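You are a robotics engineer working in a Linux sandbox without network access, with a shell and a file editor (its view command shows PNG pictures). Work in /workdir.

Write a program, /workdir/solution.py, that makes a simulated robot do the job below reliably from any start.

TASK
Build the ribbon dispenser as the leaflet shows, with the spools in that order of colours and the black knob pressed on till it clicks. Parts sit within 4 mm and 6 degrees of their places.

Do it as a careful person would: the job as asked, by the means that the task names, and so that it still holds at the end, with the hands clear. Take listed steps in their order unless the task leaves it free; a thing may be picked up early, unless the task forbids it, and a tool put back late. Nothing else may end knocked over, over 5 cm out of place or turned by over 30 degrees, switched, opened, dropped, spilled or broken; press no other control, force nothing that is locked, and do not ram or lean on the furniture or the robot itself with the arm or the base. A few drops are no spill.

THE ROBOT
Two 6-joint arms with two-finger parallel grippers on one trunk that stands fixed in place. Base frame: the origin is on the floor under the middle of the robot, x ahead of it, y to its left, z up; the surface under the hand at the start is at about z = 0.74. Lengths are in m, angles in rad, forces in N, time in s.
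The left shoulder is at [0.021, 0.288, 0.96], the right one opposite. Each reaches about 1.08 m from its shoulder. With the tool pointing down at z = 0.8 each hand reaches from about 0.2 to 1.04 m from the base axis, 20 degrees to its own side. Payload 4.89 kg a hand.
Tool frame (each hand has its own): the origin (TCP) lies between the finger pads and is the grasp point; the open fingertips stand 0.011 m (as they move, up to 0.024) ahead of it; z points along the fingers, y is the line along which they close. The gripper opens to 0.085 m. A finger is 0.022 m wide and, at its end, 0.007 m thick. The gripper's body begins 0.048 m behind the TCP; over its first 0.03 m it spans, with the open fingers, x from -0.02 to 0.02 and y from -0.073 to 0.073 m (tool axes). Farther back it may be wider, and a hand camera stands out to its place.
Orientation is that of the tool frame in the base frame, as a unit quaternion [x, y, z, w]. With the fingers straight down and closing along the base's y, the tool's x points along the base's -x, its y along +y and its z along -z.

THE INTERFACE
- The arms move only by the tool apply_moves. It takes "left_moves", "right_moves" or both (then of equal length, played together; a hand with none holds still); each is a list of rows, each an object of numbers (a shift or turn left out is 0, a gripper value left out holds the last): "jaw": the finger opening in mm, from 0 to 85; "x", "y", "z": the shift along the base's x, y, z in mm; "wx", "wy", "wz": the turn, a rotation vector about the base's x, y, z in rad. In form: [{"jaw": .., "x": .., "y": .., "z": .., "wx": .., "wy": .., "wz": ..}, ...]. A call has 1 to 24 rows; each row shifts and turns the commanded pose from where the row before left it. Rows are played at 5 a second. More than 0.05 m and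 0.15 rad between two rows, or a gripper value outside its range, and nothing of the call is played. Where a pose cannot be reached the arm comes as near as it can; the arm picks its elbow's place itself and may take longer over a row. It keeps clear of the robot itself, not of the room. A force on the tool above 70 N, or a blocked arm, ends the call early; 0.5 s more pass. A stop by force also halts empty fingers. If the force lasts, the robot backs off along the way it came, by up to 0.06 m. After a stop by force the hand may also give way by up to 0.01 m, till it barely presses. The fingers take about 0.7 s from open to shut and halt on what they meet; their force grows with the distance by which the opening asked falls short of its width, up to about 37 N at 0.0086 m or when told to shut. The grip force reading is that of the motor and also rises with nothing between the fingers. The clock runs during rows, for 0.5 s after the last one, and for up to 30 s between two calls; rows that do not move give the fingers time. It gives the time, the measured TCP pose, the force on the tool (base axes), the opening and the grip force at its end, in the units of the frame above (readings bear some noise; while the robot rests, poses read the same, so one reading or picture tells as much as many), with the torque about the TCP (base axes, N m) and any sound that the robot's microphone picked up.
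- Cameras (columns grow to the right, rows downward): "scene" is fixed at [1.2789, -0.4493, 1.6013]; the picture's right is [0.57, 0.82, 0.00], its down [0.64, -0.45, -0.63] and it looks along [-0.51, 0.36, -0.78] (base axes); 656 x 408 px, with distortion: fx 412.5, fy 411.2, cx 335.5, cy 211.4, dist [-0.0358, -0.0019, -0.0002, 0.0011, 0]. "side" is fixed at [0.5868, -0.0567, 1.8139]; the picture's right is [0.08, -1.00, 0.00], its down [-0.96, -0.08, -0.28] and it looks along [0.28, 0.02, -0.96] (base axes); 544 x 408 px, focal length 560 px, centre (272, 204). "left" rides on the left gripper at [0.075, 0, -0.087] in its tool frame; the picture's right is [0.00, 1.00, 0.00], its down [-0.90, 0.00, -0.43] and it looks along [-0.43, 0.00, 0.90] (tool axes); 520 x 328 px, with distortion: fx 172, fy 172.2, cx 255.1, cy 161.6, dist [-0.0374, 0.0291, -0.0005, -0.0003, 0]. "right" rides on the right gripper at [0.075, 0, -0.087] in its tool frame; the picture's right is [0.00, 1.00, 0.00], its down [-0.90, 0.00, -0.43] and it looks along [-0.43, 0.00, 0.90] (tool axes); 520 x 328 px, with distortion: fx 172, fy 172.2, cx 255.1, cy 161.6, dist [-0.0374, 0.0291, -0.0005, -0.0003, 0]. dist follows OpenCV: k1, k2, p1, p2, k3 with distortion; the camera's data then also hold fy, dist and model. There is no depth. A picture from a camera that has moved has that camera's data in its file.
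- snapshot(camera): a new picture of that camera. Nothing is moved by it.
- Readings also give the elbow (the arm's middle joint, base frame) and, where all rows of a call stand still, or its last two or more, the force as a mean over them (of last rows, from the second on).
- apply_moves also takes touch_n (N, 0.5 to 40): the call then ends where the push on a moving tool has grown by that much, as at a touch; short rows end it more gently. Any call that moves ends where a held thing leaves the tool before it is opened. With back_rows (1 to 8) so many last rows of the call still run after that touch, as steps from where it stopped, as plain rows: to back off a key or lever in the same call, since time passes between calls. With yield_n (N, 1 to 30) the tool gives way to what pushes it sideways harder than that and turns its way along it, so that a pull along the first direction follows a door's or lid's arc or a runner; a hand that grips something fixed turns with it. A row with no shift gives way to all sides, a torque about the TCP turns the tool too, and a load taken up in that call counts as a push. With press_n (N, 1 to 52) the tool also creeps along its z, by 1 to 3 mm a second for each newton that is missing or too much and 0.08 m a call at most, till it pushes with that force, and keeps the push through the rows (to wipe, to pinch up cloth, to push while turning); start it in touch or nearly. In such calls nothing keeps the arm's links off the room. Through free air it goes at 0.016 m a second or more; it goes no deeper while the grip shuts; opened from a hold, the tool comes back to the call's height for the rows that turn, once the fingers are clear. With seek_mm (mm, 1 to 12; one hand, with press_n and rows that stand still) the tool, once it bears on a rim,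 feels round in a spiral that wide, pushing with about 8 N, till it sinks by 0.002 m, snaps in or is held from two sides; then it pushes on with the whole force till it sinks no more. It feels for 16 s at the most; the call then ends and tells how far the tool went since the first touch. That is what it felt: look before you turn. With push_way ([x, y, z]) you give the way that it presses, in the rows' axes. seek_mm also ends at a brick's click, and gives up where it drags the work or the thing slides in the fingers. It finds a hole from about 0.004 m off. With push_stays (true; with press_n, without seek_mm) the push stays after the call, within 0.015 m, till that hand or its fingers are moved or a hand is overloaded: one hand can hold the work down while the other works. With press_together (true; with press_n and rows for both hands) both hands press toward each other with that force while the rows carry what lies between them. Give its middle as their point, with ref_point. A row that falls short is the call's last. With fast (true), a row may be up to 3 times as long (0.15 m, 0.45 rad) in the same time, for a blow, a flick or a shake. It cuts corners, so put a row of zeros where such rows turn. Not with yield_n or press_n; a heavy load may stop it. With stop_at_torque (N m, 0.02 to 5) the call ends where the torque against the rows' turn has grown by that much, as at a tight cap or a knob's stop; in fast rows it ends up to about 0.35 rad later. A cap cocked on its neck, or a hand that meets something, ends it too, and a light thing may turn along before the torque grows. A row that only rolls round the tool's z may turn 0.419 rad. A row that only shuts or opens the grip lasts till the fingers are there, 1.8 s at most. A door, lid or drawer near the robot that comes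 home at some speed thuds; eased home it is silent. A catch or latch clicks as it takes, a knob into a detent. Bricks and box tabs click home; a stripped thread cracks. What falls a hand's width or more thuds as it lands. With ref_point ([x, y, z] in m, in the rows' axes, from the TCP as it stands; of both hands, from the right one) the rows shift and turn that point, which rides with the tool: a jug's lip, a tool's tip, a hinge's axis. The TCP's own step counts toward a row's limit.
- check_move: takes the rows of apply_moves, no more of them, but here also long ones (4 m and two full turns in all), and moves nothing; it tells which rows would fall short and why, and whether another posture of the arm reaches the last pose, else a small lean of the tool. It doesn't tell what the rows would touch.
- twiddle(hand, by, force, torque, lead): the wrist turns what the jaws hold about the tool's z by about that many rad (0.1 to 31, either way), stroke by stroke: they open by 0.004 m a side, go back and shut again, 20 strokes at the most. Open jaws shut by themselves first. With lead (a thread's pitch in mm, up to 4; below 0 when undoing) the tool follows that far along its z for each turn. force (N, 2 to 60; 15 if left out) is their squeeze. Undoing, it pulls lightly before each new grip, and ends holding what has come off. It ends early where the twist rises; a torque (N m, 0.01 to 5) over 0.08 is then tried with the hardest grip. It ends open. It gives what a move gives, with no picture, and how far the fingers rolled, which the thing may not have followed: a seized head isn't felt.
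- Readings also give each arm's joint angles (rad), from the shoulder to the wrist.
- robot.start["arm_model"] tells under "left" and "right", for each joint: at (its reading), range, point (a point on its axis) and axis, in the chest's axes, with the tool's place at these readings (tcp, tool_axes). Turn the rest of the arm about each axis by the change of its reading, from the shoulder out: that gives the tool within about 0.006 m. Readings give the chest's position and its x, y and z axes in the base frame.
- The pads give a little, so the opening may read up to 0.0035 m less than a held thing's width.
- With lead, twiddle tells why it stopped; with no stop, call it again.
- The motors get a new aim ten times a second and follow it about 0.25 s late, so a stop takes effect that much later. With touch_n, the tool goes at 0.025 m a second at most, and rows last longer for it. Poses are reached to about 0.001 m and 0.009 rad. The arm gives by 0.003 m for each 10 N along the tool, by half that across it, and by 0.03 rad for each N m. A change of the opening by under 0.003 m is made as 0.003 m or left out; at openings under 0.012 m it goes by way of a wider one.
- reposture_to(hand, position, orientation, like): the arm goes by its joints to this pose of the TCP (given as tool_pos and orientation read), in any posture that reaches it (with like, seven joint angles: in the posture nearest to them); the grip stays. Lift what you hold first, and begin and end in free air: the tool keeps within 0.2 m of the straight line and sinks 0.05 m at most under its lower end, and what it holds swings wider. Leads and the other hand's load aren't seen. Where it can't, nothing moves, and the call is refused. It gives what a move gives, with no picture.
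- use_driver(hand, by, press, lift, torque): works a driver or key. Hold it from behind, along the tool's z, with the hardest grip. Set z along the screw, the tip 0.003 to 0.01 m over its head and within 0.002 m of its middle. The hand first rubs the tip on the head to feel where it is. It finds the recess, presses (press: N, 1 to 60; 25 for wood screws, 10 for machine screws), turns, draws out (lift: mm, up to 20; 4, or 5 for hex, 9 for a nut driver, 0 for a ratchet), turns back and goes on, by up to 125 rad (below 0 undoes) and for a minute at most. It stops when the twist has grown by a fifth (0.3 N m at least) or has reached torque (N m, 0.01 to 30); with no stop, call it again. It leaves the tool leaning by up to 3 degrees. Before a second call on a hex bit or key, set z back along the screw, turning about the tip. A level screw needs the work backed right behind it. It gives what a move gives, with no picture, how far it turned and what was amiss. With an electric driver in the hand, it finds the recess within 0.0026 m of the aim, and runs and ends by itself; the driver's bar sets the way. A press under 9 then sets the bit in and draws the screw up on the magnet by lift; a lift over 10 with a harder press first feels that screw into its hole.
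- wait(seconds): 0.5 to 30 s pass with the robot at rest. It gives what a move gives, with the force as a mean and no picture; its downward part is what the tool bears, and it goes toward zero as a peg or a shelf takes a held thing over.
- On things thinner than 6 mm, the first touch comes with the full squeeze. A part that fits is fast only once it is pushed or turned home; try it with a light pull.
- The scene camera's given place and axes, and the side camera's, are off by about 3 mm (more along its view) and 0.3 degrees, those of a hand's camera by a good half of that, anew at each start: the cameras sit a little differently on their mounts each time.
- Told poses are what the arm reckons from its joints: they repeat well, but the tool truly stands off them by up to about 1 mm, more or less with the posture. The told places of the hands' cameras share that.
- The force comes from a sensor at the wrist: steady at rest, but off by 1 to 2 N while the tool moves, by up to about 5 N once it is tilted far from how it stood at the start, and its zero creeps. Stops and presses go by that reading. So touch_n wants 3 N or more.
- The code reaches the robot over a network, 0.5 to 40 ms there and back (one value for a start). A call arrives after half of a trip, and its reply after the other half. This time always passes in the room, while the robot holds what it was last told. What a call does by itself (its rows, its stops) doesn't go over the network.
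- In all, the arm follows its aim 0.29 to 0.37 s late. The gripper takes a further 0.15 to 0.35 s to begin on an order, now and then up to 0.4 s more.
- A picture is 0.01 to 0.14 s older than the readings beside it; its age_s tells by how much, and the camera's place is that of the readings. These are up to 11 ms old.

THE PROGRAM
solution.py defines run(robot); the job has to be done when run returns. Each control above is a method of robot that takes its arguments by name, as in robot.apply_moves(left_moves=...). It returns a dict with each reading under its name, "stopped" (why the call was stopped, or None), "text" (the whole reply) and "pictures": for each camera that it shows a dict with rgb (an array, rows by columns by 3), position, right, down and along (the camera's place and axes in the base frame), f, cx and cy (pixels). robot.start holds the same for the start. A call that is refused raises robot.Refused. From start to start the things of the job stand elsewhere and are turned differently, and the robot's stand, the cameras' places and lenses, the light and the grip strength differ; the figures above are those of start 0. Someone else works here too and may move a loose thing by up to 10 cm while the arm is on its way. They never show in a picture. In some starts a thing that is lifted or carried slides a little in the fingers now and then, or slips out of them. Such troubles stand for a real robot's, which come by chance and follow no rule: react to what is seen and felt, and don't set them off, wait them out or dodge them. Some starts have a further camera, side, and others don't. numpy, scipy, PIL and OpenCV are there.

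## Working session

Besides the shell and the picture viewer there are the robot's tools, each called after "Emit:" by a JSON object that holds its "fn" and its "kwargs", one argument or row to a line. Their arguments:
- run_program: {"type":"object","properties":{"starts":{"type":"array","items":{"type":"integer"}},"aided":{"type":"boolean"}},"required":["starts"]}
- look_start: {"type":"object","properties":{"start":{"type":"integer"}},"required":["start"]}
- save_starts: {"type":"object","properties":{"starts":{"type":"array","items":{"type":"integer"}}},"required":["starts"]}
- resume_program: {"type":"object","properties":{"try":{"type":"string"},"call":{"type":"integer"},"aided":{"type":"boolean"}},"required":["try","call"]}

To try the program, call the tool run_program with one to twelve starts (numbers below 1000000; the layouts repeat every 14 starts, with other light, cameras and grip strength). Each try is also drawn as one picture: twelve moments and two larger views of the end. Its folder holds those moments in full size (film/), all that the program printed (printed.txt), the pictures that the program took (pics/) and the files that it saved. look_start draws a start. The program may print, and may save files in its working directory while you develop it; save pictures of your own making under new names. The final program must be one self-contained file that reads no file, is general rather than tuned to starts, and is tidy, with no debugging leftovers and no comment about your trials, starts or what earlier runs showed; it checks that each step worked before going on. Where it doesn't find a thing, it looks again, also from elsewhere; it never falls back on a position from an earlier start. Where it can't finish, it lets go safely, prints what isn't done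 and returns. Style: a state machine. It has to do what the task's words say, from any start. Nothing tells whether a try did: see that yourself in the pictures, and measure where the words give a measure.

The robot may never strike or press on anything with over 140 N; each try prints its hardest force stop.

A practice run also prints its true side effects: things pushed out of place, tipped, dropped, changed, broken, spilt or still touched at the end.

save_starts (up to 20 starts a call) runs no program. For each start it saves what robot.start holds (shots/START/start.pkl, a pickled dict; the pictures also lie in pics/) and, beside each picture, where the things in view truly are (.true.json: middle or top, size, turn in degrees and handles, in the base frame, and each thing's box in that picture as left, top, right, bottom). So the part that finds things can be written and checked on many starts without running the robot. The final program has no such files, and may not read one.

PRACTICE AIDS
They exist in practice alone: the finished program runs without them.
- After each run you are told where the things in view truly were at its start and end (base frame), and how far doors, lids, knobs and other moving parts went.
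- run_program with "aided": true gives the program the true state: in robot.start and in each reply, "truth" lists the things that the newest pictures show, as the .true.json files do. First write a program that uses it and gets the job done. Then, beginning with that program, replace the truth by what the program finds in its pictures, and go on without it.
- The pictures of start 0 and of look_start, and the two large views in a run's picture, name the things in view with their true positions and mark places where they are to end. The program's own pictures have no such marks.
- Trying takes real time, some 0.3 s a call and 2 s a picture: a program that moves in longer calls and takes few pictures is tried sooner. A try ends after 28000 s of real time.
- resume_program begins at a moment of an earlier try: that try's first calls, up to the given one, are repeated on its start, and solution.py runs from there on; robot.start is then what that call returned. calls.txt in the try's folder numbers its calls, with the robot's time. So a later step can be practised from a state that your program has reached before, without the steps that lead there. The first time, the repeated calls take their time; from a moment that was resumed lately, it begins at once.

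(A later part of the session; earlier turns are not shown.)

```bash
cd /workdir/dev && cat p0_geom.py p1_parts.py p2_grasps.py
```

```text
"""Builds the ribbon dispenser from its kit, as the leaflet shows.

The hand cameras find the parts by fitting their edge models. The base is slid to where both hands reach it and
serves to calibrate the cameras. Each part is then taken, passed on or turned over if need be, measured in the
fingers, fitted by touch and checked by sight. Job is the state machine. Lengths are in mm.
"""
from collections import Counter
from enum import Enum
from functools import cached_property, lru_cache
from itertools import combinations, islice, product

import cv2
import numpy as np
from scipy.linalg import eigvalsh
from scipy.optimize import linear_sum_assignment
from scipy.spatial import ConvexHull
from scipy.spatial.transform import Rotation

X, Y, Z = np.eye(3)
rad = np.radians
DOWN = np.diag([-1.0, 1.0, -1.0])


# ---------------------------------------------------------------- poses (4 x 4, lengths in mm)

def unit(v):
    return np.asarray(v, float) / max(np.linalg.norm(v), 1e-9)


def turn(vector):
    return cv2.Rodrigues(np.asarray(vector, float))[0]


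def turn_of(matrix):
    return cv2.Rodrigues(np.ascontiguousarray(matrix[:3, :3]))[0][:, 0]


def pose(place=(0, 0, 0), axes=np.eye(3)):
    out = np.eye(4)
    out[:3, :3], out[:3, 3] = axes, place
    return out


def inv(T):
    return pose(-T[:3, :3].T @ T[:3, 3], T[:3, :3].T)


def carry(T, points):
    return np.asarray(points, float) @ T[:3, :3].T + T[:3, 3]


def shifted(T, by):
    return pose(T[:3, 3] + by, T[:3, :3])


def frame_zy(z, y):
    """Axes with this z, and y as near to the given one as can be."""
    z = unit(z)
    x = unit(np.cross(y, z))
    return np.stack([x, np.cross(z, x), z], 1)


def heading(angle):
    return np.array([np.cos(angle), np.sin(angle), 0.0])


def bearing(v):
    return np.arctan2(v[1], v[0])


def wrap(angle):
    return (angle + np.pi) % (2 * np.pi) - np.pi


def angle_between(a, b):
    return np.arccos(np.clip(unit(a) @ unit(b), -1, 1))


def gap(A, B):
    """Distance and angle between two poses."""
    return np.linalg.norm(A[:3, 3] - B[:3, 3]), np.linalg.norm(turn_of(A @ inv(B)))


def spread_directions(count):
    z = 1 - (2 * np.arange(count) + 1) / count
    return np.array([np.sqrt(1 - h * h) * heading(2.39996 * k) + h * Z for k, h in enumerate(z)])


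SIGHTS = spread_directions(240)


# ---------------------------------------------------------------- shapes

class Shape:
    """Edges to look for in pictures, convex solids that hide them, and marks that show the thing's colour."""

    def __init__(self, marks=(), spacing=2.0):
        self.marks, self.spacing = np.array(marks, float), spacing
        self.points, self.ways = np.zeros((0, 3)), np.zeros((0, 3))
        self.barrels, self.solids, self.radius = [], [], 0.0

    def edge(self, a, b):
        a, b = np.asarray(a, float), np.asarray(b, float)
        length = np.linalg.norm(b - a)
        count = max(1, int((length - 2) / self.spacing))
        margin = min(0.5, 1.2 / length)
        share = margin + (1 - 2 * margin) * (np.arange(count) + 0.5) / count
        self.points = np.vstack([self.points, a + share[:, None] * (b - a)])
        self.ways = np.vstack([self.ways, np.tile((b - a) / length, (count, 1))])

    def loop(self, corners):
        for a, b in zip(corners, np.roll(corners, -1, 0)):
            self.edge(a, b)

    def ring(self, middle, axis, radius):
        u, v, _ = frame_zy(axis, np.roll(axis, 1)).T
        at = np.linspace(0, 2 * np.pi, max(16, int(8 * radius / self.spacing)), endpoint=False)[:, None]
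        self.points = np.vstack([self.points, middle + radius * (np.cos(at) * u + np.sin(at) * v)])
        self.ways = np.vstack([self.ways, np.cos(at) * v - np.sin(at) * u])

    def solid(self, corners):
        corners = np.asarray(corners, float)
        planes = np.unique(ConvexHull(corners).equations.round(6), axis=0)
        self.solids.append((planes, corners))
        self.radius = max(self.radius, np.linalg.norm(corners, axis=1).max())

    def block(self, low, high):
        self.solid([(x, y, z) for x in (low[0], high[0]) for y in (low[1], high[1]) for z in (low[2], high[2])])

    def barrel(self, z0, z1, radius, rims=True):
        """A cylinder about z."""
        self.barrels.append((np.eye(4), z0, z1, radius))
        self.solid([radius * heading(a) + z * Z for a in np.arange(24) * np.pi / 12 for z in (z0, z1)])
        if rims:
            self.ring(z0 * Z, Z, radius)
            self.ring(z1 * Z, Z, radius)

    def add(self, shape, T):
        self.points = np.vstack([self.points, carry(T, shape.points)])
        self.ways = np.vstack([self.ways, shape.ways @ T[:3, :3].T])
        self.barrels += [(T @ at, *size) for at, *size in shape.barrels]
        for _, corners in shape.solids:
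            self.solid(carry(T, corners))

    def outline(self, eye):
        """All edge points and their directions, with the barrels' contours as seen from the eye."""
        points, ways = [self.points], [self.ways]
        for T, z0, z1, radius in self.barrels:
            seen_from = carry(inv(T), eye)
            reach = np.hypot(*seen_from[:2])
            if reach > 1.2 * radius:
                heights = np.linspace(z0 + 1.5, z1 - 1.5, max(2, int((z1 - z0) / self.spacing)))[:, None]
                for side in (-1, 1):
                    flank = radius * heading(bearing(seen_from) + side * np.arccos(radius / reach))
                    points.append(carry(T, flank + heights * Z))
                    ways.append(np.tile(T[:3, 2], (len(heights), 1)))
        return np.vstack(points), np.vstack(ways)

    @cached_property
    def aspects(self):
        """For each of the SIGHTS, an even sample of the edge points seen from there, and their directions."""
        samples = []
        for eye in 400 * SIGHTS:
            points, ways = self.outline(eye)
            seen = np.flatnonzero(~self.hides(eye, points, -0.4))
            seen = seen[np.linspace(0, len(seen) - 1, 56).astype(int)] if len(seen) else np.zeros(56, int)
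            samples.append((points[seen], ways[seen]))
        return np.array(samples).swapaxes(0, 1)

    def distance(self, points):
        """About how far the nearest of the points lies outside the solids."""
        return min((points @ planes[:, :3].T + planes[:, 3]).max(1).min(initial=99) for planes, _ in self.solids)

    def lowest(self, T):
        return min(carry(T, corners)[:, 2].min() for _, corners in self.solids)

    def hides(self, eye, points, grow):
        """Which of the points the solids, grown by that much, hide from the eye."""
        hidden, rays = np.zeros(len(points), bool), eye - points
        passing = points + rays * np.clip(-(points * rays).sum(1) / (rays * rays).sum(1), 0, 1)[:, None]
        near = np.flatnonzero(np.linalg.norm(passing, axis=1) < self.radius + 2 * abs(grow))
        for planes, _ in self.solids if len(near) else ():
            start = points[near] @ planes[:, :3].T + planes[:, 3] - grow
            slope = (eye @ planes[:, :3].T + planes[:, 3] - grow) - start
            cut = -start / np.where(np.abs(slope) < 1e-9, 1e-9, slope)
            enters = np.where(slope < 0, cut, 0).max(1).clip(0)
            leaves = np.where(slope >= 0, cut, 1).min(1).clip(None, 1)
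            hidden[near] |= enters < leaves
        return hidden
# ---------------------------------------------------------------- the kit
# The base's frame lies on its top face: x along it to the right, y away from the ruler strip.

PLATE = np.array([96.0, 57.0, 20.0])      # half length, half width, thickness
MORTISE = np.array([70.4, 0.7, 0.0])      # the middle of the right one
AXLE = np.array([0.0, 17.1, 26.3])        # the middle of the spindle's line
NOTCH = np.array([0.0, -29.2, 18.0])      # the middle of the guide bar
PITCH = 26.2                              # from spool to spool
RAILS = 24.2                              # half the width over the cradle's rails
ALONG_AXLE = frame_zy(X, Y)
TABLE = 740.0
BOARD = 6.0                               # the thickness of the boards that the parts lie on


def base_shape():
    shape = Shape(list(product((-85, -45, 0, 45, 85), (-35, -14, 50), (0,))))
    long, wide, thick = PLATE
    shape.block((-long, -wide, -thick), (long, wide, 0))
    shape.loop([(-long, -wide, 0), (long, -wide, 0), (long, wide, 0), (-long, wide, 0)])
    shape.loop([(-90.6, -44.9, 0.4), (90.6, -44.9, 0.4), (90.6, -56.6, 0.4), (-90.6, -56.6, 0.4)])
    for side in (-1, 1):
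        shape.loop([MORTISE * [side, 1, 1] + (6.35 * a, 20.45 * b, 0) for a, b in ((-1, -1), (1, -1), (1, 1), (-1, 1))])
        rail = [(AXLE[1] + side * y, z) for y, z in ((RAILS, 0), (RAILS, 7.8), (19.7, 7.8), (11, 0))]
        shape.solid([(x, y, z) for x in (-63.4, 63.4) for y, z in rail])
        for y, z in rail[:3]:
            shape.edge((-63.4, y, z), (63.4, y, z))
        for x in (-63.4, 63.4):
            shape.loop([(x, y, z) for y, z in rail])
    for x in PITCH * (np.arange(4) - 1.5):
        shape.block((x - 1.5, AXLE[1] - 20, 0), (x + 1.5, AXLE[1] + 20, 11))
        for side in (-1.5, 1.5):
            shape.edge((x + side, AXLE[1] - 20, 11), (x + side, AXLE[1] + 20, 11))
    return shape


def cheek_shape():
    """x runs through it, y from the hook to the back, z up from the shoulder over the tenon."""
    shape = Shape([(0, y, z) for y, z in ((-39, 18), (-33, 5), (-15, 8), (-14, 24), (0, 16), (0, 34), (16, 8), (16, 41),
                                          (35, 8), (34, 30), (-12, -7), (12, -7))])
    crown = [(-23.4, 24.5), (-3.9, 42.2), (10.3, 48.4), (23.3, 48.3), (36.2, 42.5), (43, 30.4)]
    rim = [(-20, 0), (-42.8, 0), (-42.8, 26), (-36.4, 26), (-36.4, 11.9), (-23.4, 11.9)] + crown + [(43, 0), (20, 0)]
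    shape.solid([(x, y, z) for x in (-6, 6) for y, z in crown + [(43, 0), (-23.4, 0)]])
    shape.block((-6, -20, -14), (6, 20, 1))
    shape.block((-6, -42.8, 0), (6, -22, 11.9))
    shape.block((-6, -42.8, 0), (6, -36.4, 26))
    for x in (-6, 6):
        for a, b in zip(rim, rim[1:]):
            shape.edge((x, *a), (x, *b))
        shape.ring(np.array([x, 16.3, 26.4]), X, 6.3)
    for y, z in rim[1:7] + rim[-2:-1]:
        shape.edge((-6, y, z), (6, y, z))
    return shape


def spool_shape():
    shape = Shape([20.5 * heading(k * np.pi / 8) for k in range(16)])
    shape.barrel(9.3, 11, 26)
    shape.barrel(-11, -9.3, 26)
    shape.barrels.clear()
    shape.barrel(-9.3, 9.3, 24.1, rims=False)
    for z, radius in product((-11, 11), (12, 7.4)):
        shape.ring(z * Z, Z, radius)
    return shape


def spindle_shape():
    """The head is at +z."""
    shape = Shape([z * Z for z in np.linspace(-82, 83, 12)])
    shape.barrel(-87, 76.4, 6, rims=False)
    shape.barrel(76.4, 90, 12)
    shape.ring(-90 * Z, Z, 3)
    return shape


def bar_shape():
    shape = Shape([z * Z for z in np.linspace(-75, 75, 12)])
    shape.barrel(-77.5, 77.5, 6, rims=False)
    shape.barrel(77.5, 81.2, 8.4)
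    shape.barrel(-81.2, -77.5, 8.4)
    return shape


def knob_shape():
    """The cap is at +z, the socket at -z."""
    shape = Shape(list(product((-5, 5), repeat=3)), 1.5)
    shape.barrel(-8, 6, 12.4)
    for low, high in (((12.4, 6), (9.4, 10)), ((11, -10), (12.4, -8))):
        shape.solid([r * heading(a) + z * Z for a in np.arange(24) * np.pi / 12 for r, z in (low, high)])
    for radius, z in ((9.4, 10), (11, -10), (6, -10)):
        shape.ring(z * Z, Z, radius)
    return shape


def on_leaflet(right, up):
    """A point of the printed sheet. The leaflet's frame lies in the middle of its lower edge, y away from the reader."""
    return np.array([right, up * np.sin(rad(30)), up * np.cos(rad(30))])


def leaflet_shape():
    shape = Shape([on_leaflet(151.5 + right, up) for right in (-36, -18, 0, 18, 38) for up in (52, 72, 88)], 4)
    shape.solid([on_leaflet(right, up) + Y for right in (-210, 210) for up in (0, 305)]
                + [(right, 193, 0) for right in (-210, 210)])
    shape.loop([on_leaflet(*at) for at in ((106, 40), (197, 40), (197, 94), (106, 94))])
    shape.loop([on_leaflet(*at) for at in ((-210, 2), (210, 2), (210, 300), (-210, 300))])
    shape.edge(on_leaflet(-202, 143), on_leaflet(202, 143))
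    for right in (-101.3, 0, 101.3):
        shape.edge(on_leaflet(right, 10), on_leaflet(right, 275))
    return shape


def tip_ahead(width):
    """How far the fingertips stand ahead of the tool's origin at this opening."""
    return np.sqrt(57.5 ** 2 - (width / 2 - 5.7) ** 2) - 33


@lru_cache(None)
def gripper_shape(width, camera=True):
    shape = Shape()
    half, tip = width / 2, tip_ahead(width)
    links = ((11.5, ((half, tip), (half + 8, tip), (half, tip - 38), (half + 16, tip - 38))),
             (14, ((half + 2, tip - 36), (half + 16, tip - 34), (half + 32, tip - 58), (half + 26, tip - 68),
                   (half + 1, tip - 50))),
             (20, ((half + 1, tip - 39), (half + 14, tip - 42), (6, -78), (20, -82))),
             (14, ((half + 20, tip - 58), (half + 32, tip - 58), (28, -85), (66, -92))))
    for side in (-1, 1):
        for depth, profile in links:
            shape.solid([(x, side * y, z) for x in (-depth, depth) for y, z in profile])
    shape.solid([(side * x, y, z) for side in (-1, 1) for y in (-36, 36) for x, z in ((20, -63), (37, -85), (42, -240))])
    if camera:
        shape.block((60, -17, -122), (105, 17, -87))
    return shape


@lru_cache(None)
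def gripper_cloud(width):
    points = np.array([a + s * (b - a) for _, corners in gripper_shape(width).solids
                       for a, b in combinations(corners, 2) for s in np.linspace(0, 1, 9)])
    return points[np.unique((points / 3).round(), axis=0, return_index=True)[1]]
# ---------------------------------------------------------------- ways to hold the parts

def pinch(tips, way, closing, width):
    """The tool's pose with the fingertips, shut to this width, on either side of that point."""
    return pose(np.asarray(tips) - unit(way) * tip_ahead(width), frame_zy(way, closing))


def backed(T, by):
    return shifted(T, -by * T[:3, 2])


def lean_of(T):
    """Degrees between the fingers and straight down."""
    return np.degrees(np.arccos(np.clip(-T[2, 2], -1, 1)))


class Grasp:
    """Tool poses in a part's frame: one, or for a round part the same one all around its axis."""

    def __init__(self, cost, tool, width, turns=1):
        self.cost, self.width, self.opening = cost, width, width + 16
        self.tools = [pose(axes=turn(Z * 2 * np.pi * k / turns)) @ tool for k in range(turns)]


def round_grasps(width, ends, table):
    """Across a barrel. A row of the table: cost, degrees between fingers and axis, and where the
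    fingertips' leading corner is along the axis and beyond it."""
    for end, (cost, tilt, lead, beyond), side in product(ends, table, (1, -1)):
        cos, sin = np.cos(rad(tilt)), np.sin(rad(tilt))
        tips = end * lead * Z + beyond * X + 11 * (cos * X - end * sin * Z)
        if tilt or side > 0:
            yield Grasp(cost, pinch(tips, end * cos * Z + sin * X, side * Y, width), width, 24)


def base_grasps():
    return [Grasp(0, pinch((0, AXLE[1], 1.5 + 11 * abs(np.sin(lean))), turn(Y * lean) @ -Z, side * Y, 48), 48)
            for side in (1, -1) for lean in rad([0, 10, -10, 20, -20])]


def cheek_grasps():
    grasps = []
    for side, angle in product((1, -1), range(0, 360, 12)):
        way = turn(X * rad(angle)) @ -Z
        for cost, y, z in ((0, 6, 21), (8, -13, 13), (8, 31, 15)):
            grasps.append(Grasp(cost + 10 * (side > 0), pinch((0, y, z), way, side * X, 12), 12))
    for side, face, lean in product((1, -1), (1, -1), rad([0, 14, -14])):
        tips = (face * (4.2 - 11 * abs(np.sin(lean))), 12, 17.2)
        grasps.append(Grasp(0.5 * abs(np.degrees(lean)), pinch(tips, turn(Z * lean) @ X * face, side * Z, 62.4), 62.4))
    return grasps


def spool_grasps():
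    ends = [(cost, tilt, lead, beyond) for cost, lead in ((0, 8), (3, 3))
            for tilt, beyond in ((0, -11), (12, -7), (25, -5), (42, -2))]
    return list(round_grasps(52, (1, -1), ends + [(0, 90, 11, 9), (1, 90, 9.3, 9), (6, 65, 10, 3)]))


def spindle_grasps():
    head = [(0, 90, -79.6, 8), (4, 90, -79.6, 4.5), (6, 72, -79.6, 4)]
    return list(round_grasps(24, (-1,), head)) + list(round_grasps(12, (-1,), [(0, 90, 0, 4), (3, 90, 45, 4)]))


def bar_grasps():
    return list(round_grasps(12, (1, -1), [(0, 90, 11, 5.5), (4, 70, 11, 2), (8, 90, 48, 5.5)]))


def knob_grasps():
    ends = [(cost, tilt, lead, beyond) for cost, lead in ((0, 7.8), (12, 2.5))
            for tilt, beyond in ((0, -11), (12, -7), (25, -5), (42, -2))]
    return list(round_grasps(25, (1, -1), ends + [(0, 65, 7.5, 2), (0, 90, 7, 8), (4, 90, 7, 4)]))
```

```bash
cd /workdir/dev && cat p3_vision.py p4_hand.py p5_find.py
```

```text
# ---------------------------------------------------------------- pictures and edge fitting

class View:
    """A picture with its camera. A hand camera's place is corrected by the mount found for it."""

    def __init__(self, picture, mount=None, blockers=()):
        self.rgb = np.ascontiguousarray(picture["rgb"])
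        self.told = pose(np.asarray(picture["position"]) * 1e3, Rotation.from_matrix(
            np.stack([picture["right"], picture["down"], picture["along"]], 1)).as_matrix())
        self.focal = np.array([picture["f"], picture.get("fy", picture["f"])])
        self.centre = np.array([picture["cx"], picture["cy"]])
        self.dist = np.array(picture.get("dist", np.zeros(5)), float)
        self.mount = np.eye(4) if mount is None else mount
        self.blockers = list(blockers)
        self.tone = cv2.GaussianBlur(self.rgb.astype(np.float32), (0, 0), 0.6)

    @property
    def camera(self):
        return self.told @ self.mount

    def pixels(self, points):
        """Where points of the base frame show; far outside the picture if they are behind the camera."""
        local = carry(inv(self.camera), points)
        depth = np.maximum(local[..., 2], 1e-3)
        x, y = np.clip(local[..., 0] / depth, -4, 4), np.clip(local[..., 1] / depth, -4, 4)
        k1, k2, p1, p2, k3 = self.dist
        r2 = np.minimum(x * x + y * y, 4.0)
        bend = 1 + r2 * (k1 + r2 * (k2 + r2 * k3))
        flat = np.stack([x * bend + 2 * p1 * x * y + p2 * (r2 + 2 * x * x),
                         y * bend + 2 * p2 * x * y + p1 * (r2 + 2 * y * y)], -1)
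        return np.where(local[..., 2:] > 5, flat * self.focal + self.centre, -1e4)

    def inside(self, pixels, margin=3):
        return ((pixels > margin) & (pixels < np.array(self.rgb.shape[1::-1]) - 1 - margin)).all(-1)

    def sample(self, image, pixels):
        pixels = pixels.astype(np.float32)
        return cv2.remap(image, pixels[..., 0], pixels[..., 1], cv2.INTER_LINEAR, borderMode=cv2.BORDER_REPLICATE)

    def shows(self, points, grow=4):
        """Which of the points are in the picture and not behind a gripper."""
        return self.inside(self.pixels(points)) & ~self.hidden(points, grow=grow)

    def at(self, image, points):
        return self.sample(image, self.pixels(points)[None])[0]

    def under(self, image, points):
        """The pixels nearest to where the points show."""
        column, row = np.clip(self.pixels(points), 0, np.array(self.rgb.shape[1::-1]) - 1).round().astype(int).T
        return image[row, column]

    @cached_property
    def colour(self):
        """Per pixel the logarithms of red / green, blue / green and brightness, relative to the table top."""
        grid = np.array(list(product(range(660, 960, 10), range(-500, 500, 10), (TABLE,))))
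        grid = grid[self.shows(grid)]
        seen = 4 + (self.at(self.tone, grid) if len(grid) > 40 else self.tone[::8, ::8].reshape(-1, 3))
        seen = seen[seen.mean(1) >= np.median(seen.mean(1))]
        vivid = seen.max(1) / seen.min(1)
        log = np.log((self.tone + 4) / np.median(seen[vivid <= np.median(vivid)], 0)).astype(np.float32)
        return np.dstack([log[..., 0] - log[..., 1], log[..., 2] - log[..., 1], log.mean(2)])

    @cached_property
    def clear(self):
        """1 for the pixels that no gripper covers."""
        rows, columns = np.mgrid[0:self.rgb.shape[0]:4, 0:self.rgb.shape[1]:4]
        lens = np.array([[self.focal[0], 0, self.centre[0]], [0, self.focal[1], self.centre[1]], [0, 0, 1]])
        flat = cv2.undistortPoints(np.dstack([columns, rows]).reshape(-1, 1, 2) + 1.5, lens, self.dist)[:, 0]
        covered = self.hidden(carry(self.camera, 600 * np.c_[flat, np.ones(len(flat))]), grow=3).reshape(rows.shape)
        clear = cv2.resize((~covered).astype(np.float32), self.rgb.shape[1::-1], interpolation=cv2.INTER_NEAREST)
        return np.pad(clear[2:-2, 2:-2], 2)

    @cached_property
    def edges(self):
        """For eight directions, how much each pixel speaks for or against an edge that runs that way."""
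        smooth = cv2.GaussianBlur(self.colour, (0, 0), 0.7) * np.float32([1.2, 1.2, 1])
        dx, dy = (cv2.Sobel(smooth, cv2.CV_32F, k, 1 - k) / 8 for k in (1, 0))
        xx, yy, xy = (dx * dx).sum(2), (dy * dy).sum(2), (dx * dy).sum(2)
        power, across = np.hypot(xx - yy, 2 * xy), np.arctan2(2 * xy, xx - yy) / 2
        strength = power / (power + 0.03 ** 2)
        maps = np.array([cv2.GaussianBlur(cv2.dilate(strength * np.sin(across - np.float32(k * np.pi / 8)) ** 8,
                                                     np.ones((3, 3))), (0, 0), 0.7) for k in range(8)])
        return (maps - cv2.blur(maps.mean(0), (15, 15)) - 0.15) * self.clear

    def hidden(self, points, others=(), grow=1.5):
        eye = self.camera[:3, 3]
        out = np.zeros(len(points), bool)
        for shape, T in list(self.blockers) + list(others):
            back = inv(T)
            out |= shape.hides(carry(back, eye), carry(back, points), grow)
        return out

    def visible_edges(self, shape, T, others=()):
        """The shape's edge points (and their directions) that nothing hides, in its own frame."""
        eye = carry(inv(T), self.camera[:3, 3])
        points, ways = shape.outline(eye)
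        keep = self.inside(self.pixels(carry(T, points))) & ~shape.hides(eye, points, -0.4)
        points, ways = points[keep], ways[keep]
        keep = ~self.hidden(carry(T, points)) & ~self.hidden(carry(T, points), others, 0.3)
        return points[keep], ways[keep]

    def match(self, points, ways, reach):
        """For each edge point: the image normal, the way to the best edge along it, and that edge's strength."""
        at = self.pixels(points)
        along = self.pixels(points + 0.5 * ways) - at
        along /= np.maximum(np.linalg.norm(along, axis=1, keepdims=True), 1e-6)
        normal = along[:, ::-1] * [1, -1]
        steps = np.arange(-reach - 1.5, reach + 1.51, 0.5)
        line = at[:, None] + steps[:, None] * normal[:, None]
        profile = sum(self.sample(self.tone, line + k * along[:, None]) for k in (-1, 0, 1)) / 3
        slope = profile[:, 3:] - profile[:, :-3]
        grey = slope.mean(2, keepdims=True)
        strength = np.sqrt((grey[..., 0] ** 2 + 1.5 * ((slope - grey) ** 2).sum(2)))
        offsets = (steps[3:] + steps[:-3])[1:-1] / 2
        before, here, after = strength[:, :-2], strength[:, 1:-1], strength[:, 2:]
        contrast = here / ((profile[:, 3:] + profile[:, :-3]).mean(2)[:, 1:-1] / 2 + 25)
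        merit = np.where((here >= before) & (here > after),
                         np.minimum(contrast, 0.25) * np.exp(-0.5 * (offsets / reach) ** 2), 0)
        row, best = np.arange(len(at)), merit.argmax(1)
        b, h, a = before[row, best], here[row, best], after[row, best]
        fine = 0.25 * (b - a) / np.minimum(b - 2 * h + a, -1e-6)
        return normal, offsets[best] + fine.clip(-0.3, 0.3), (merit[row, best] > 0) * contrast[row, best]


class Fit:
    """A shape's pose fitted to the edges in some views; with free_mount also the mount of their camera.

    slack is how far (mm, rad; along `axes` and about them at `pivot`) the pose may lie from the guess. share is
    the part of the edges that match, and weakest the same for those that fix the least supported direction."""

    def __init__(self, shape, guess, views, slack, reaches=(5, 3, 2, 1.5), others=(), axes=np.eye(3),
                 pivot=None, free_mount=False):
        self.pose = guess.copy()
        pivot = guess[:3, 3] if pivot is None else pivot
        hinge = carry(inv(guess), pivot)
        spin = np.kron(np.eye(2), axes)
        prior = np.zeros((12, 12))
        prior[:6, :6] = spin @ np.diag(1 / np.square(slack)) @ spin.T
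        prior[6:, 6:] = np.diag(1 / np.square([2, 2, 2, .004, .004, .004]))
        size = 12 if free_mount else 6
        for reach in reaches:
            edges = [view.visible_edges(shape, self.pose, others) for view in views]
            for _ in range(3):
                about, mount = carry(self.pose, hinge), views[0].mount
                rows, misses, weights = self._terms(views, edges, reach, about)
                off = np.r_[about - pivot, turn_of(self.pose @ inv(guess)),
                            mount[:3, 3], turn_of(mount)]
                normal = ((rows.T * weights) @ rows + prior)[:size, :size]
                step = np.linalg.solve(normal, ((rows.T * weights) @ misses - prior @ off)[:size])
                self.pose = pose(about + step[:3], turn(step[3:6])) @ shifted(self.pose, -about)
                if free_mount:
                    mount[:] = mount @ pose(step[6:9], turn(step[9:]))
        rows, misses, _ = self._terms(views, edges, 2, pivot)
        good, pulls = (np.abs(misses) < 0.8) & (self.strength > 0.045), rows[:, :3]
        self.count, self.tried = int(good.sum()), len(good)
        self.share = self.count / max(self.tried, 1)
        self.last_share = good[-len(edges[-1][0]):].mean() if len(edges[-1][0]) > 40 else self.share
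        self.weakest = eigvalsh(pulls[good].T @ pulls[good] + self.share * np.eye(3), pulls.T @ pulls + np.eye(3))[0]

    def _terms(self, views, edges, reach, about):
        rows, misses, strengths = [np.zeros((0, 12))], [np.zeros(0)], [np.zeros(0)]
        for view, (points, ways) in zip(views, edges):
            if len(points):
                points, ways = carry(self.pose, points), ways @ self.pose[:3, :3].T
                normal, miss, strength = view.match(points, ways, reach)
                at = view.pixels(points)
                pull = np.stack([((view.pixels(points + 0.1 * e) - at) * normal).sum(1) * 10 for e in (X, Y, Z)], 1)
                local, lens = pull @ view.camera[:3, :3], carry(inv(view.camera), points)
                rows.append(np.hstack([pull, np.cross(points - about, pull),
                                       -local, -np.cross(lens, local)]))
                misses.append(miss)
                strengths.append(strength)
        misses, self.strength = np.concatenate(misses), np.concatenate(strengths)
        trust = np.clip((self.strength - 0.025) / 0.12, 0, 1)
        return np.vstack(rows), misses, trust / (1 + (misses / (0.3 * reach)) ** 2)
# ---------------------------------------------------------------- the arms

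class Trouble(Exception):
    """A step did not come off; the state machine looks again and retries."""


class Hand:
    """One arm: its readings, its kinematics and its moves."""

    def __init__(self, rig, name):
        self.rig, self.name = rig, name
        start = rig.reading
        model, real = start["arm_model"][name], [0, 1, 3, 4, 5, 6]
        chest = pose(np.array(start["chest position"]) * 1e3, np.array(start["chest axes"]).T)
        self.rest = np.array(model["at"])[real]
        self.limits = np.array(model["range"])[real]
        self.pivots = carry(chest, np.array(model["point"])[real] * 1e3)
        self.axes = np.array([unit(chest[:3, :3] @ a) for a in np.array(model["axis"])[real]])
        tool_axes = Rotation.from_matrix(np.array(model["tool_axes"]).T).as_matrix()
        self.rest_tool = chest @ pose(np.array(model["tcp"]) * 1e3, tool_axes)
        self.side = np.sign(self.pivots[0, 1])
        self.mount = np.eye(4)
        self.aim = self.tool
        self.pressed = False      # after a press the aim lies somewhat off the tool, till it moves freely again
        self.held = self.grip = self.other = None
        self.wall = -np.inf       # the y that no part of the arm may pass

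    @property
    def tool(self):
        reading = self.rig.reading
        return pose(np.array(reading[self.name + "_tool_pos"]) * 1e3,
                    Rotation.from_quat(reading[self.name + "_orientation"]).as_matrix())

    @property
    def width(self):
        return self.rig.reading[self.name + "_grip_width"] * 1e3

    @property
    def force(self):
        return np.array(self.rig.reading[self.name + "_contact_force"])

    def outward(self, point):
        """The level direction from the shoulder to the point."""
        return heading(bearing(point - self.pivots[0]))

    def forward(self, joints):
        """The tool's pose, and each joint's point and axis, at these angles."""
        T, points, axes = np.eye(4), [], []
        for point, axis, angle in zip(self.pivots, self.axes, joints - self.rest):
            points.append(carry(T, point))
            axes.append(T[:3, :3] @ axis)
            R = turn(axis * angle)
            T = T @ pose(point - R @ point, R)
        return T @ self.rest_tool, np.array(points), np.array(axes)

    def solve(self, goal):
        """Joint angles for the pose in the arm's usual posture, and whether they reach it."""
        joints = self.rest.copy()
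        for _ in range(40):
            T, points, axes = self.forward(joints)
            miss = np.r_[(goal[:3, 3] - T[:3, 3]) / 300, turn_of(goal @ inv(T))]
            if np.abs(miss).max() < 1e-4:
                break
            roll = miss[3:] @ axes[5]
            if abs(roll) > 0.5:
                joints[5] += roll
                continue
            J = np.hstack([np.cross(axes, T[:3, 3] - points) / 300, axes]).T
            step = J.T @ np.linalg.solve(J @ J.T + 1e-4 * np.eye(6), miss)
            joints += step * min(1, 0.4 / np.abs(step).max())
            joints[2], joints[4] = max(joints[2], 0.05), np.clip(joints[4], 0.05, 3.0)
        joints[5] = wrap(joints[5])
        return joints, np.abs(miss).max() < 1e-3

    def reaches(self, *goals):
        for goal in goals:
            joints, solved = self.solve(goal)
            inside = (joints > self.limits[:, 0] + 0.15).all() and (joints < self.limits[:, 1] - 0.15).all()
            clear = min(self.forward(joints)[1][2:, 1].min() - 55, carry(goal, gripper_cloud(85))[:, 1].min()) > self.wall
            if not (solved and inside and clear and joints[2] > 0.3 and 0.25 < joints[4] < 2.8):
                return False
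        return True

    def play(self, rows, **options):
        """Plays rows, and tells why they were stopped, if they were."""
        self.rig.call("apply_moves", **{self.name + "_moves": rows}, **options)
        stopped = self.rig.reading["stopped"]
        if "out of reach" in self.rig.reading["text"]:
            stopped = "out of reach"
        if self.held and self.width < 5:
            stopped = "the %s has slipped out" % self.held.name
        if stopped or "press_n" in options:
            self.aim, self.pressed = self.tool, not stopped
            return stopped
        for row in rows:
            shift, spin = ([row.get(k, 0.0) for k in keys] for keys in ("xyz", ("wx", "wy", "wz")))
            self.aim = pose(self.aim[:3, 3] + shift, turn(spin) @ self.aim[:3, :3])
        return None

    def rows_to(self, goal, step):
        """A straight line for the tool; its turn follows the joints, so that the wrist stays in its range."""
        first, last = self.solve(self.aim)[0], self.solve(goal)[0]
        by_joints = gap(self.aim, goal)[1] > 0.5 or abs(last[5] - first[5]) > 1
        spin = turn_of(goal @ inv(self.aim))
        count = max(1, int(np.ceil(max(gap(self.aim, goal)[0] / step, np.linalg.norm(spin) / 0.14))))
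        while True:
            shares = np.arange(1, count) / count
            between = [self.forward(first + s * (last - first))[0][:3, :3] if by_joints
                       else turn(s * spin) @ self.aim[:3, :3] for s in shares]
            chain = [self.aim[:3, :3]] + between + [goal[:3, :3]]
            spins = [turn_of(b @ a.T) for a, b in zip(chain, chain[1:])]
            if max(map(np.linalg.norm, spins)) < 0.145:
                break
            count += 1
            if count > 90:
                raise Trouble("no way for the %s hand to turn" % self.name)
        shift = (goal[:3, 3] - self.aim[:3, 3]) / count
        return [dict(zip(("x", "y", "z", "wx", "wy", "wz"), map(float, np.r_[shift, w]))) for w in spins]

    def go(self, *goals, step=40, jaw=None, touch=None):
        """Moves through the poses. With touch (N) it tells whether something stopped it; else a stop is trouble."""
        rows, start = [], self.aim
        try:
            for goal in goals:
                rows += self.rows_to(goal, step)
                self.aim = goal
        finally:
            self.aim = start
        if jaw is not None:
            rows[0]["jaw"] = float(jaw)
        for first in range(0, len(rows), 24):
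            stopped = self.play(rows[first:first + 24], **({"touch_n": touch} if touch else {}))
            if stopped and touch and "as much as was asked" in stopped:
                return True
            if stopped:
                raise Trouble("%s hand: %s" % (self.name, stopped))
        if self.pressed and np.linalg.norm(self.force) < 3:
            self.aim, self.pressed = self.tool, False
        return False

    def settle(self, goal, point=(0, 0, 0), axes=(1, 1, 1), within=0.3):
        """Trims a move in free air until, along these axes, this point of the tool is where the goal has it."""
        for _ in range(6):
            miss = (carry(goal, point) - carry(self.tool, point)) * axes
            note("   settle", miss)
            if np.linalg.norm(miss) < within:
                break
            self.go(shifted(self.aim, 0.6 * miss))

    def jaw(self, width):
        self.play([{"jaw": float(width)}])
# ---------------------------------------------------------------- finding things

SIGHT_RANGE = 480.0       # farther than this a hand camera shows too little


def looks_like(kind, colour):
    """Which of the colours (as in View.colour) a thing of this kind can have."""
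    red, blue, light = np.moveaxis(colour, -1, 0)
    vivid, hue = np.hypot(red, blue), np.degrees(np.arctan2(-blue, red))
    if kind == "table":
        return (vivid < 0.11) & (light > -0.42)
    if kind == "knob":
        return (vivid < 0.22) & (light < -0.3)
    if kind == "spool":
        return (vivid > 0.27) & ((hue < 25) | (hue > 71))
    if kind == "leaflet":
        return vivid > 0.17
    return (vivid > 0.16) & (hue > 28) & (hue < (100 if kind == "bar" else 78))


def stances(kind, shape, anyhow):
    """The poses, over the origin, in which a thing may lie: as it rests on a flat top, or else leaning anyhow."""
    def slopes(*degrees):
        return [turn(Y * rad(angle)) @ Z for angle in degrees]
    ups, step, supports = {
        "base": ([Z], 3, (0,)),
        "leaflet": ([Z], 2, (0,)),
        "cheek": ([Z, X, -X, Y, -Y, -Z], 6, (0, BOARD)),
        "spool": (slopes(0, 12, 90), 15, (0, BOARD)),
        "knob": (slopes(0, 20, 90, 180), 20, (0, BOARD)),
        "spindle": (slopes(89), 3, (0, BOARD + 1)),
        "bar": (slopes(90), 3, (0, BOARD, 11))}[kind]
    if anyhow and kind not in ("base", "leaflet"):
        ups, step, supports = {
            "cheek": (spread_directions(110), 12, (0, BOARD, 20)),
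            "spool": (slopes(*range(0, 91, 15)), 15, (0, 6, 13, 21, 29, 38, 47, 56, 66)),
            "knob": (slopes(*range(0, 181, 30)), 30, (0, 6, 13, 20, 28)),
            "spindle": (slopes(*range(62, 120, 4)), 4, (0, BOARD, 20, 60)),
            "bar": (slopes(*range(62, 91, 4)), 4, (0, BOARD, 20, 35, 55, 72))}[kind]
    poses = []
    for up in ups:
        upright = frame_zy(up, Y if abs(up[1]) < 0.9 else Z).T
        symmetric = kind in ("spool", "knob") and abs(up[2]) > 0.999
        for yaw in (0,) if symmetric else range(-130, -49, step) if kind == "leaflet" else range(0, 360, step):
            T = pose(axes=turn(Z * rad(yaw)) @ upright)
            T = shifted(T, -carry(T, shape.marks.mean(0)) * [1, 1, 0] - shape.lowest(T) * Z)
            poses += [shifted(T, (TABLE + support) * Z) for support in supports]
    return np.array(poses)


def likely_places(kind, poses, shape, views, others):
    """The places over which, at the height of some pose, most of the views show the kind's colour."""
    step = 3 if kind in ("knob", "spindle", "bar") else 4
    places = np.array(list(product(range(*(900, 1300) if kind == "leaflet" else (570, 1150), step),
                                   range(-680, 600, step), (0,))), float)
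    span, least = {"spool": (46, 0.3), "base": (30, 0.6), "leaflet": (30, 0.3)}.get(kind, (8, 0.7))
    tints = [cv2.blur(looks_like(kind, view.colour).astype(np.float32),
                      (int(span * view.focal[0] / (view.camera[2, 3] - TABLE)) | 1,) * 2) for view in views]
    likely = np.zeros(len(places), bool)
    for height in 8 * np.unique(((poses[:, 2, :3] @ shape.marks.mean(0) + poses[:, 2, 3]) / 8).round()):
        points, votes = places + height * Z, np.zeros((3, len(places)))
        for view, tint in zip(views, tints):
            looks = view.under(view.clear, points) * (np.linalg.norm(points - view.camera[:3, 3], axis=1) < SIGHT_RANGE)
            vote = looks * np.stack([view.under(tint, points) > least, looks, looks])
            tinted = np.flatnonzero(vote[0])
            vote[:2, tinted[view.hidden(points[tinted], others, 0)]] = 0
            votes += vote
        likely |= (votes[0] > 0.6 * votes[1]) & (votes[2] > (kind != "leaflet"))
    return places[likely]


def guesses(kind, shape, views, poses, patches):
    """Tries all poses at all spots of the patches, and yields those that the nearest views favour most."""
    evidence = {view: np.concatenate([view.edges, np.float32([(3 * looks_like(kind, view.colour) - 2.4) * view.clear])]).ravel()
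                for view in views}
    found, told = [], []
    for spots in patches:
        nearest = sorted(views, key=lambda view: np.linalg.norm(view.camera[:3, 3] - spots[0] - TABLE * Z))[:4]
        for batch in np.array_split(poses, 1 + len(poses) // 400):
            scores = sum(template_scores(shape, batch, spots, view, evidence[view]) for view in nearest)
            for k in np.argsort(-scores.max(0))[:12]:
                found.append((scores[:, k].max(), shifted(batch[k], spots[scores[:, k].argmax()])))
    for score, T in sorted(found, key=lambda entry: -entry[0]):
        if score > 0 and not any(alike(kind, T, other) for other in told):
            told.append(T)
            yield T


def alike(kind, A, B):
    along = A[:3, 2] @ B[:3, 2]
    turned = (gap(A, B)[1] > 0.45 if kind in ("base", "cheek", "leaflet")
              else (abs(along) if kind in ("spool", "bar") else along) < 0.9)
    return gap(A, B)[0] < (25 if kind in ("spindle", "bar", "base", "leaflet") else 10) and not turned


def template_scores(shape, poses, spots, view, maps):
    """What one view says for each of the poses, shifted to each of the spots (which lie close together)."""
    middle, eye = spots.mean(0), view.camera[:3, 3]
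    axes, origins = poses[:, :3, :3], poses[:, :3, 3] + middle
    if not view.inside(view.pixels(origins[:1] + axes[0] @ shape.marks.mean(0)), -30)[0]:
        return np.zeros((len(spots), len(poses)), np.float32)
    aspect = (np.einsum("nij,ni->nj", axes, eye - origins) @ SIGHTS.T).argmax(1)
    points, ways = (local[aspect] @ axes.swapaxes(1, 2) for local in shape.aspects)
    points = np.hstack([points, shape.marks @ axes.swapaxes(1, 2)]) + origins[:, None]
    at = view.pixels(points)
    along = view.pixels(points[:, :ways.shape[1]] + ways) - at[:, :ways.shape[1]]
    layer = np.full(at.shape[:2], 8, np.int32)
    layer[:, :ways.shape[1]] = (np.arctan2(along[..., 1], along[..., 0]) * 8 / np.pi).round() % 8
    linear = np.float32([at + 0.5, view.pixels(points + X) - at, view.pixels(points + Y) - at]).reshape(3, -1, 2)
    offsets = np.float32(np.c_[np.ones(len(spots)), (spots - middle)[:, :2]])
    height, width = view.rgb.shape[:2]
    column, row = (np.clip(offsets @ linear[..., k], 0, size - 1).astype(np.int32) for k, size in enumerate((width, height)))
    scores = maps.take((layer.ravel() * height + row) * width + column).reshape(len(spots), *layer.shape).sum(2)
    return scores * min(1, 330 / np.linalg.norm(eye - origins[0])) ** 2


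def colours_at(points, views, others=()):
    """The colours that the views show at these points."""
    return np.vstack([view.at(view.colour, points)[view.shows(points) & ~view.hidden(points, others)] for view in views])


class Sighting(Fit):
    """A fit of a thing of some kind near a guess, judged also by its colour."""

    def __init__(self, kind, shape, guess, views, others, reaches=(3, 2, 1.5)):
        views = [view for view in views if gap(view.camera, guess)[0] < SIGHT_RANGE + shape.radius] or views
        slack = (5, 5, 1, .004, .004, .06) if kind in ("base", "leaflet") else (5, 5, 3, .1, .1, .1)
        super().__init__(shape, guess, views, slack, reaches, others)
        colours = colours_at(carry(self.pose, shape.marks), views, others)
        fitting = looks_like(kind, colours)
        self.colour = np.median(colours[fitting, :2], 0) if fitting.any() else None
        self.tint = (fitting.sum() + 2) / (len(fitting) + 2)
        self.merit = (self.count - 0.4 * self.tried) * self.tint
        self.sound = self.count > 50 and self.share > 0.5 and self.weakest > 0.3 and self.tint > 0.5
        self.sure = self.sound and self.share > 0.75 and self.weakest > 0.4


def search(kind, shape, views, others, count, around=None):
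    """So many sightings of things of this kind apart from the known others: lying as usual, anywhere in the
    views, or leaning anyhow, around the places of the first few of some sightings."""
    poses = stances(kind, shape, around is not None)
    if around is None:
        places = likely_places(kind, poses, shape, views, others)
        patches = [places[(places // 40 == tile).all(1)] for tile in np.unique(places // 40, axis=0)]
    else:
        offsets, patches = np.array([(x, y, 0) for x, y in product(range(-24, 25, 4), repeat=2) if np.hypot(x, y) < 25]), []
        for sighting in around:
            middle = carry(sighting.pose, shape.marks.mean(0)) * [1, 1, 0]
            if sighting.tint > 0.4 and len(patches) < 3 and all(np.linalg.norm(p.mean(0) - middle) > 25 for p in patches):
                patches.append(middle + offsets)
    free = (T for T in guesses(kind, shape, views, poses, patches) if not overlaps(shape, T, others))
    return [Sighting(kind, shape, T, views, others) for T in islice(free, count)]


def distinct(shape, sightings, others):
    """The sound sightings that claim no space of a surer one or of a known thing."""
    chosen = []
    for sighting in sorted(sightings, key=lambda sighting: -sighting.merit):
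        if sighting.sound and not overlaps(shape, sighting.pose, others + [(shape, s.pose) for s in chosen]):
            chosen.append(sighting)
    return chosen


def overlaps(shape, T, others):
    points = carry(T, shape.marks)
    return any(other.distance(carry(inv(at), points)) < -1 for other, at in others
               if gap(T, at)[0] < shape.radius + other.radius)


def table_end(view):
    """The y at which the table ends at the wall on the right: the top brightens there, and the floor begins."""
    ys, evidence = np.arange(-800, -480, 2), 0
    for xs, z, aside, channel in ((range(650, 800, 6), TABLE, 0, 2), (range(150, 380, 10), 0, -7, 0)):
        lines = [np.array([(x, y + aside, z) for x in xs], float) for y in ys]
        profile = np.array([np.median(view.at(view.colour, line)[view.shows(line), channel])
                            if view.shows(line).sum() > 2 else np.nan for line in lines])
        evidence = evidence + np.nan_to_num(profile[6:] - profile[:-6]).clip(0, 0.25)
    return float(ys[3 + evidence.argmax()])
```

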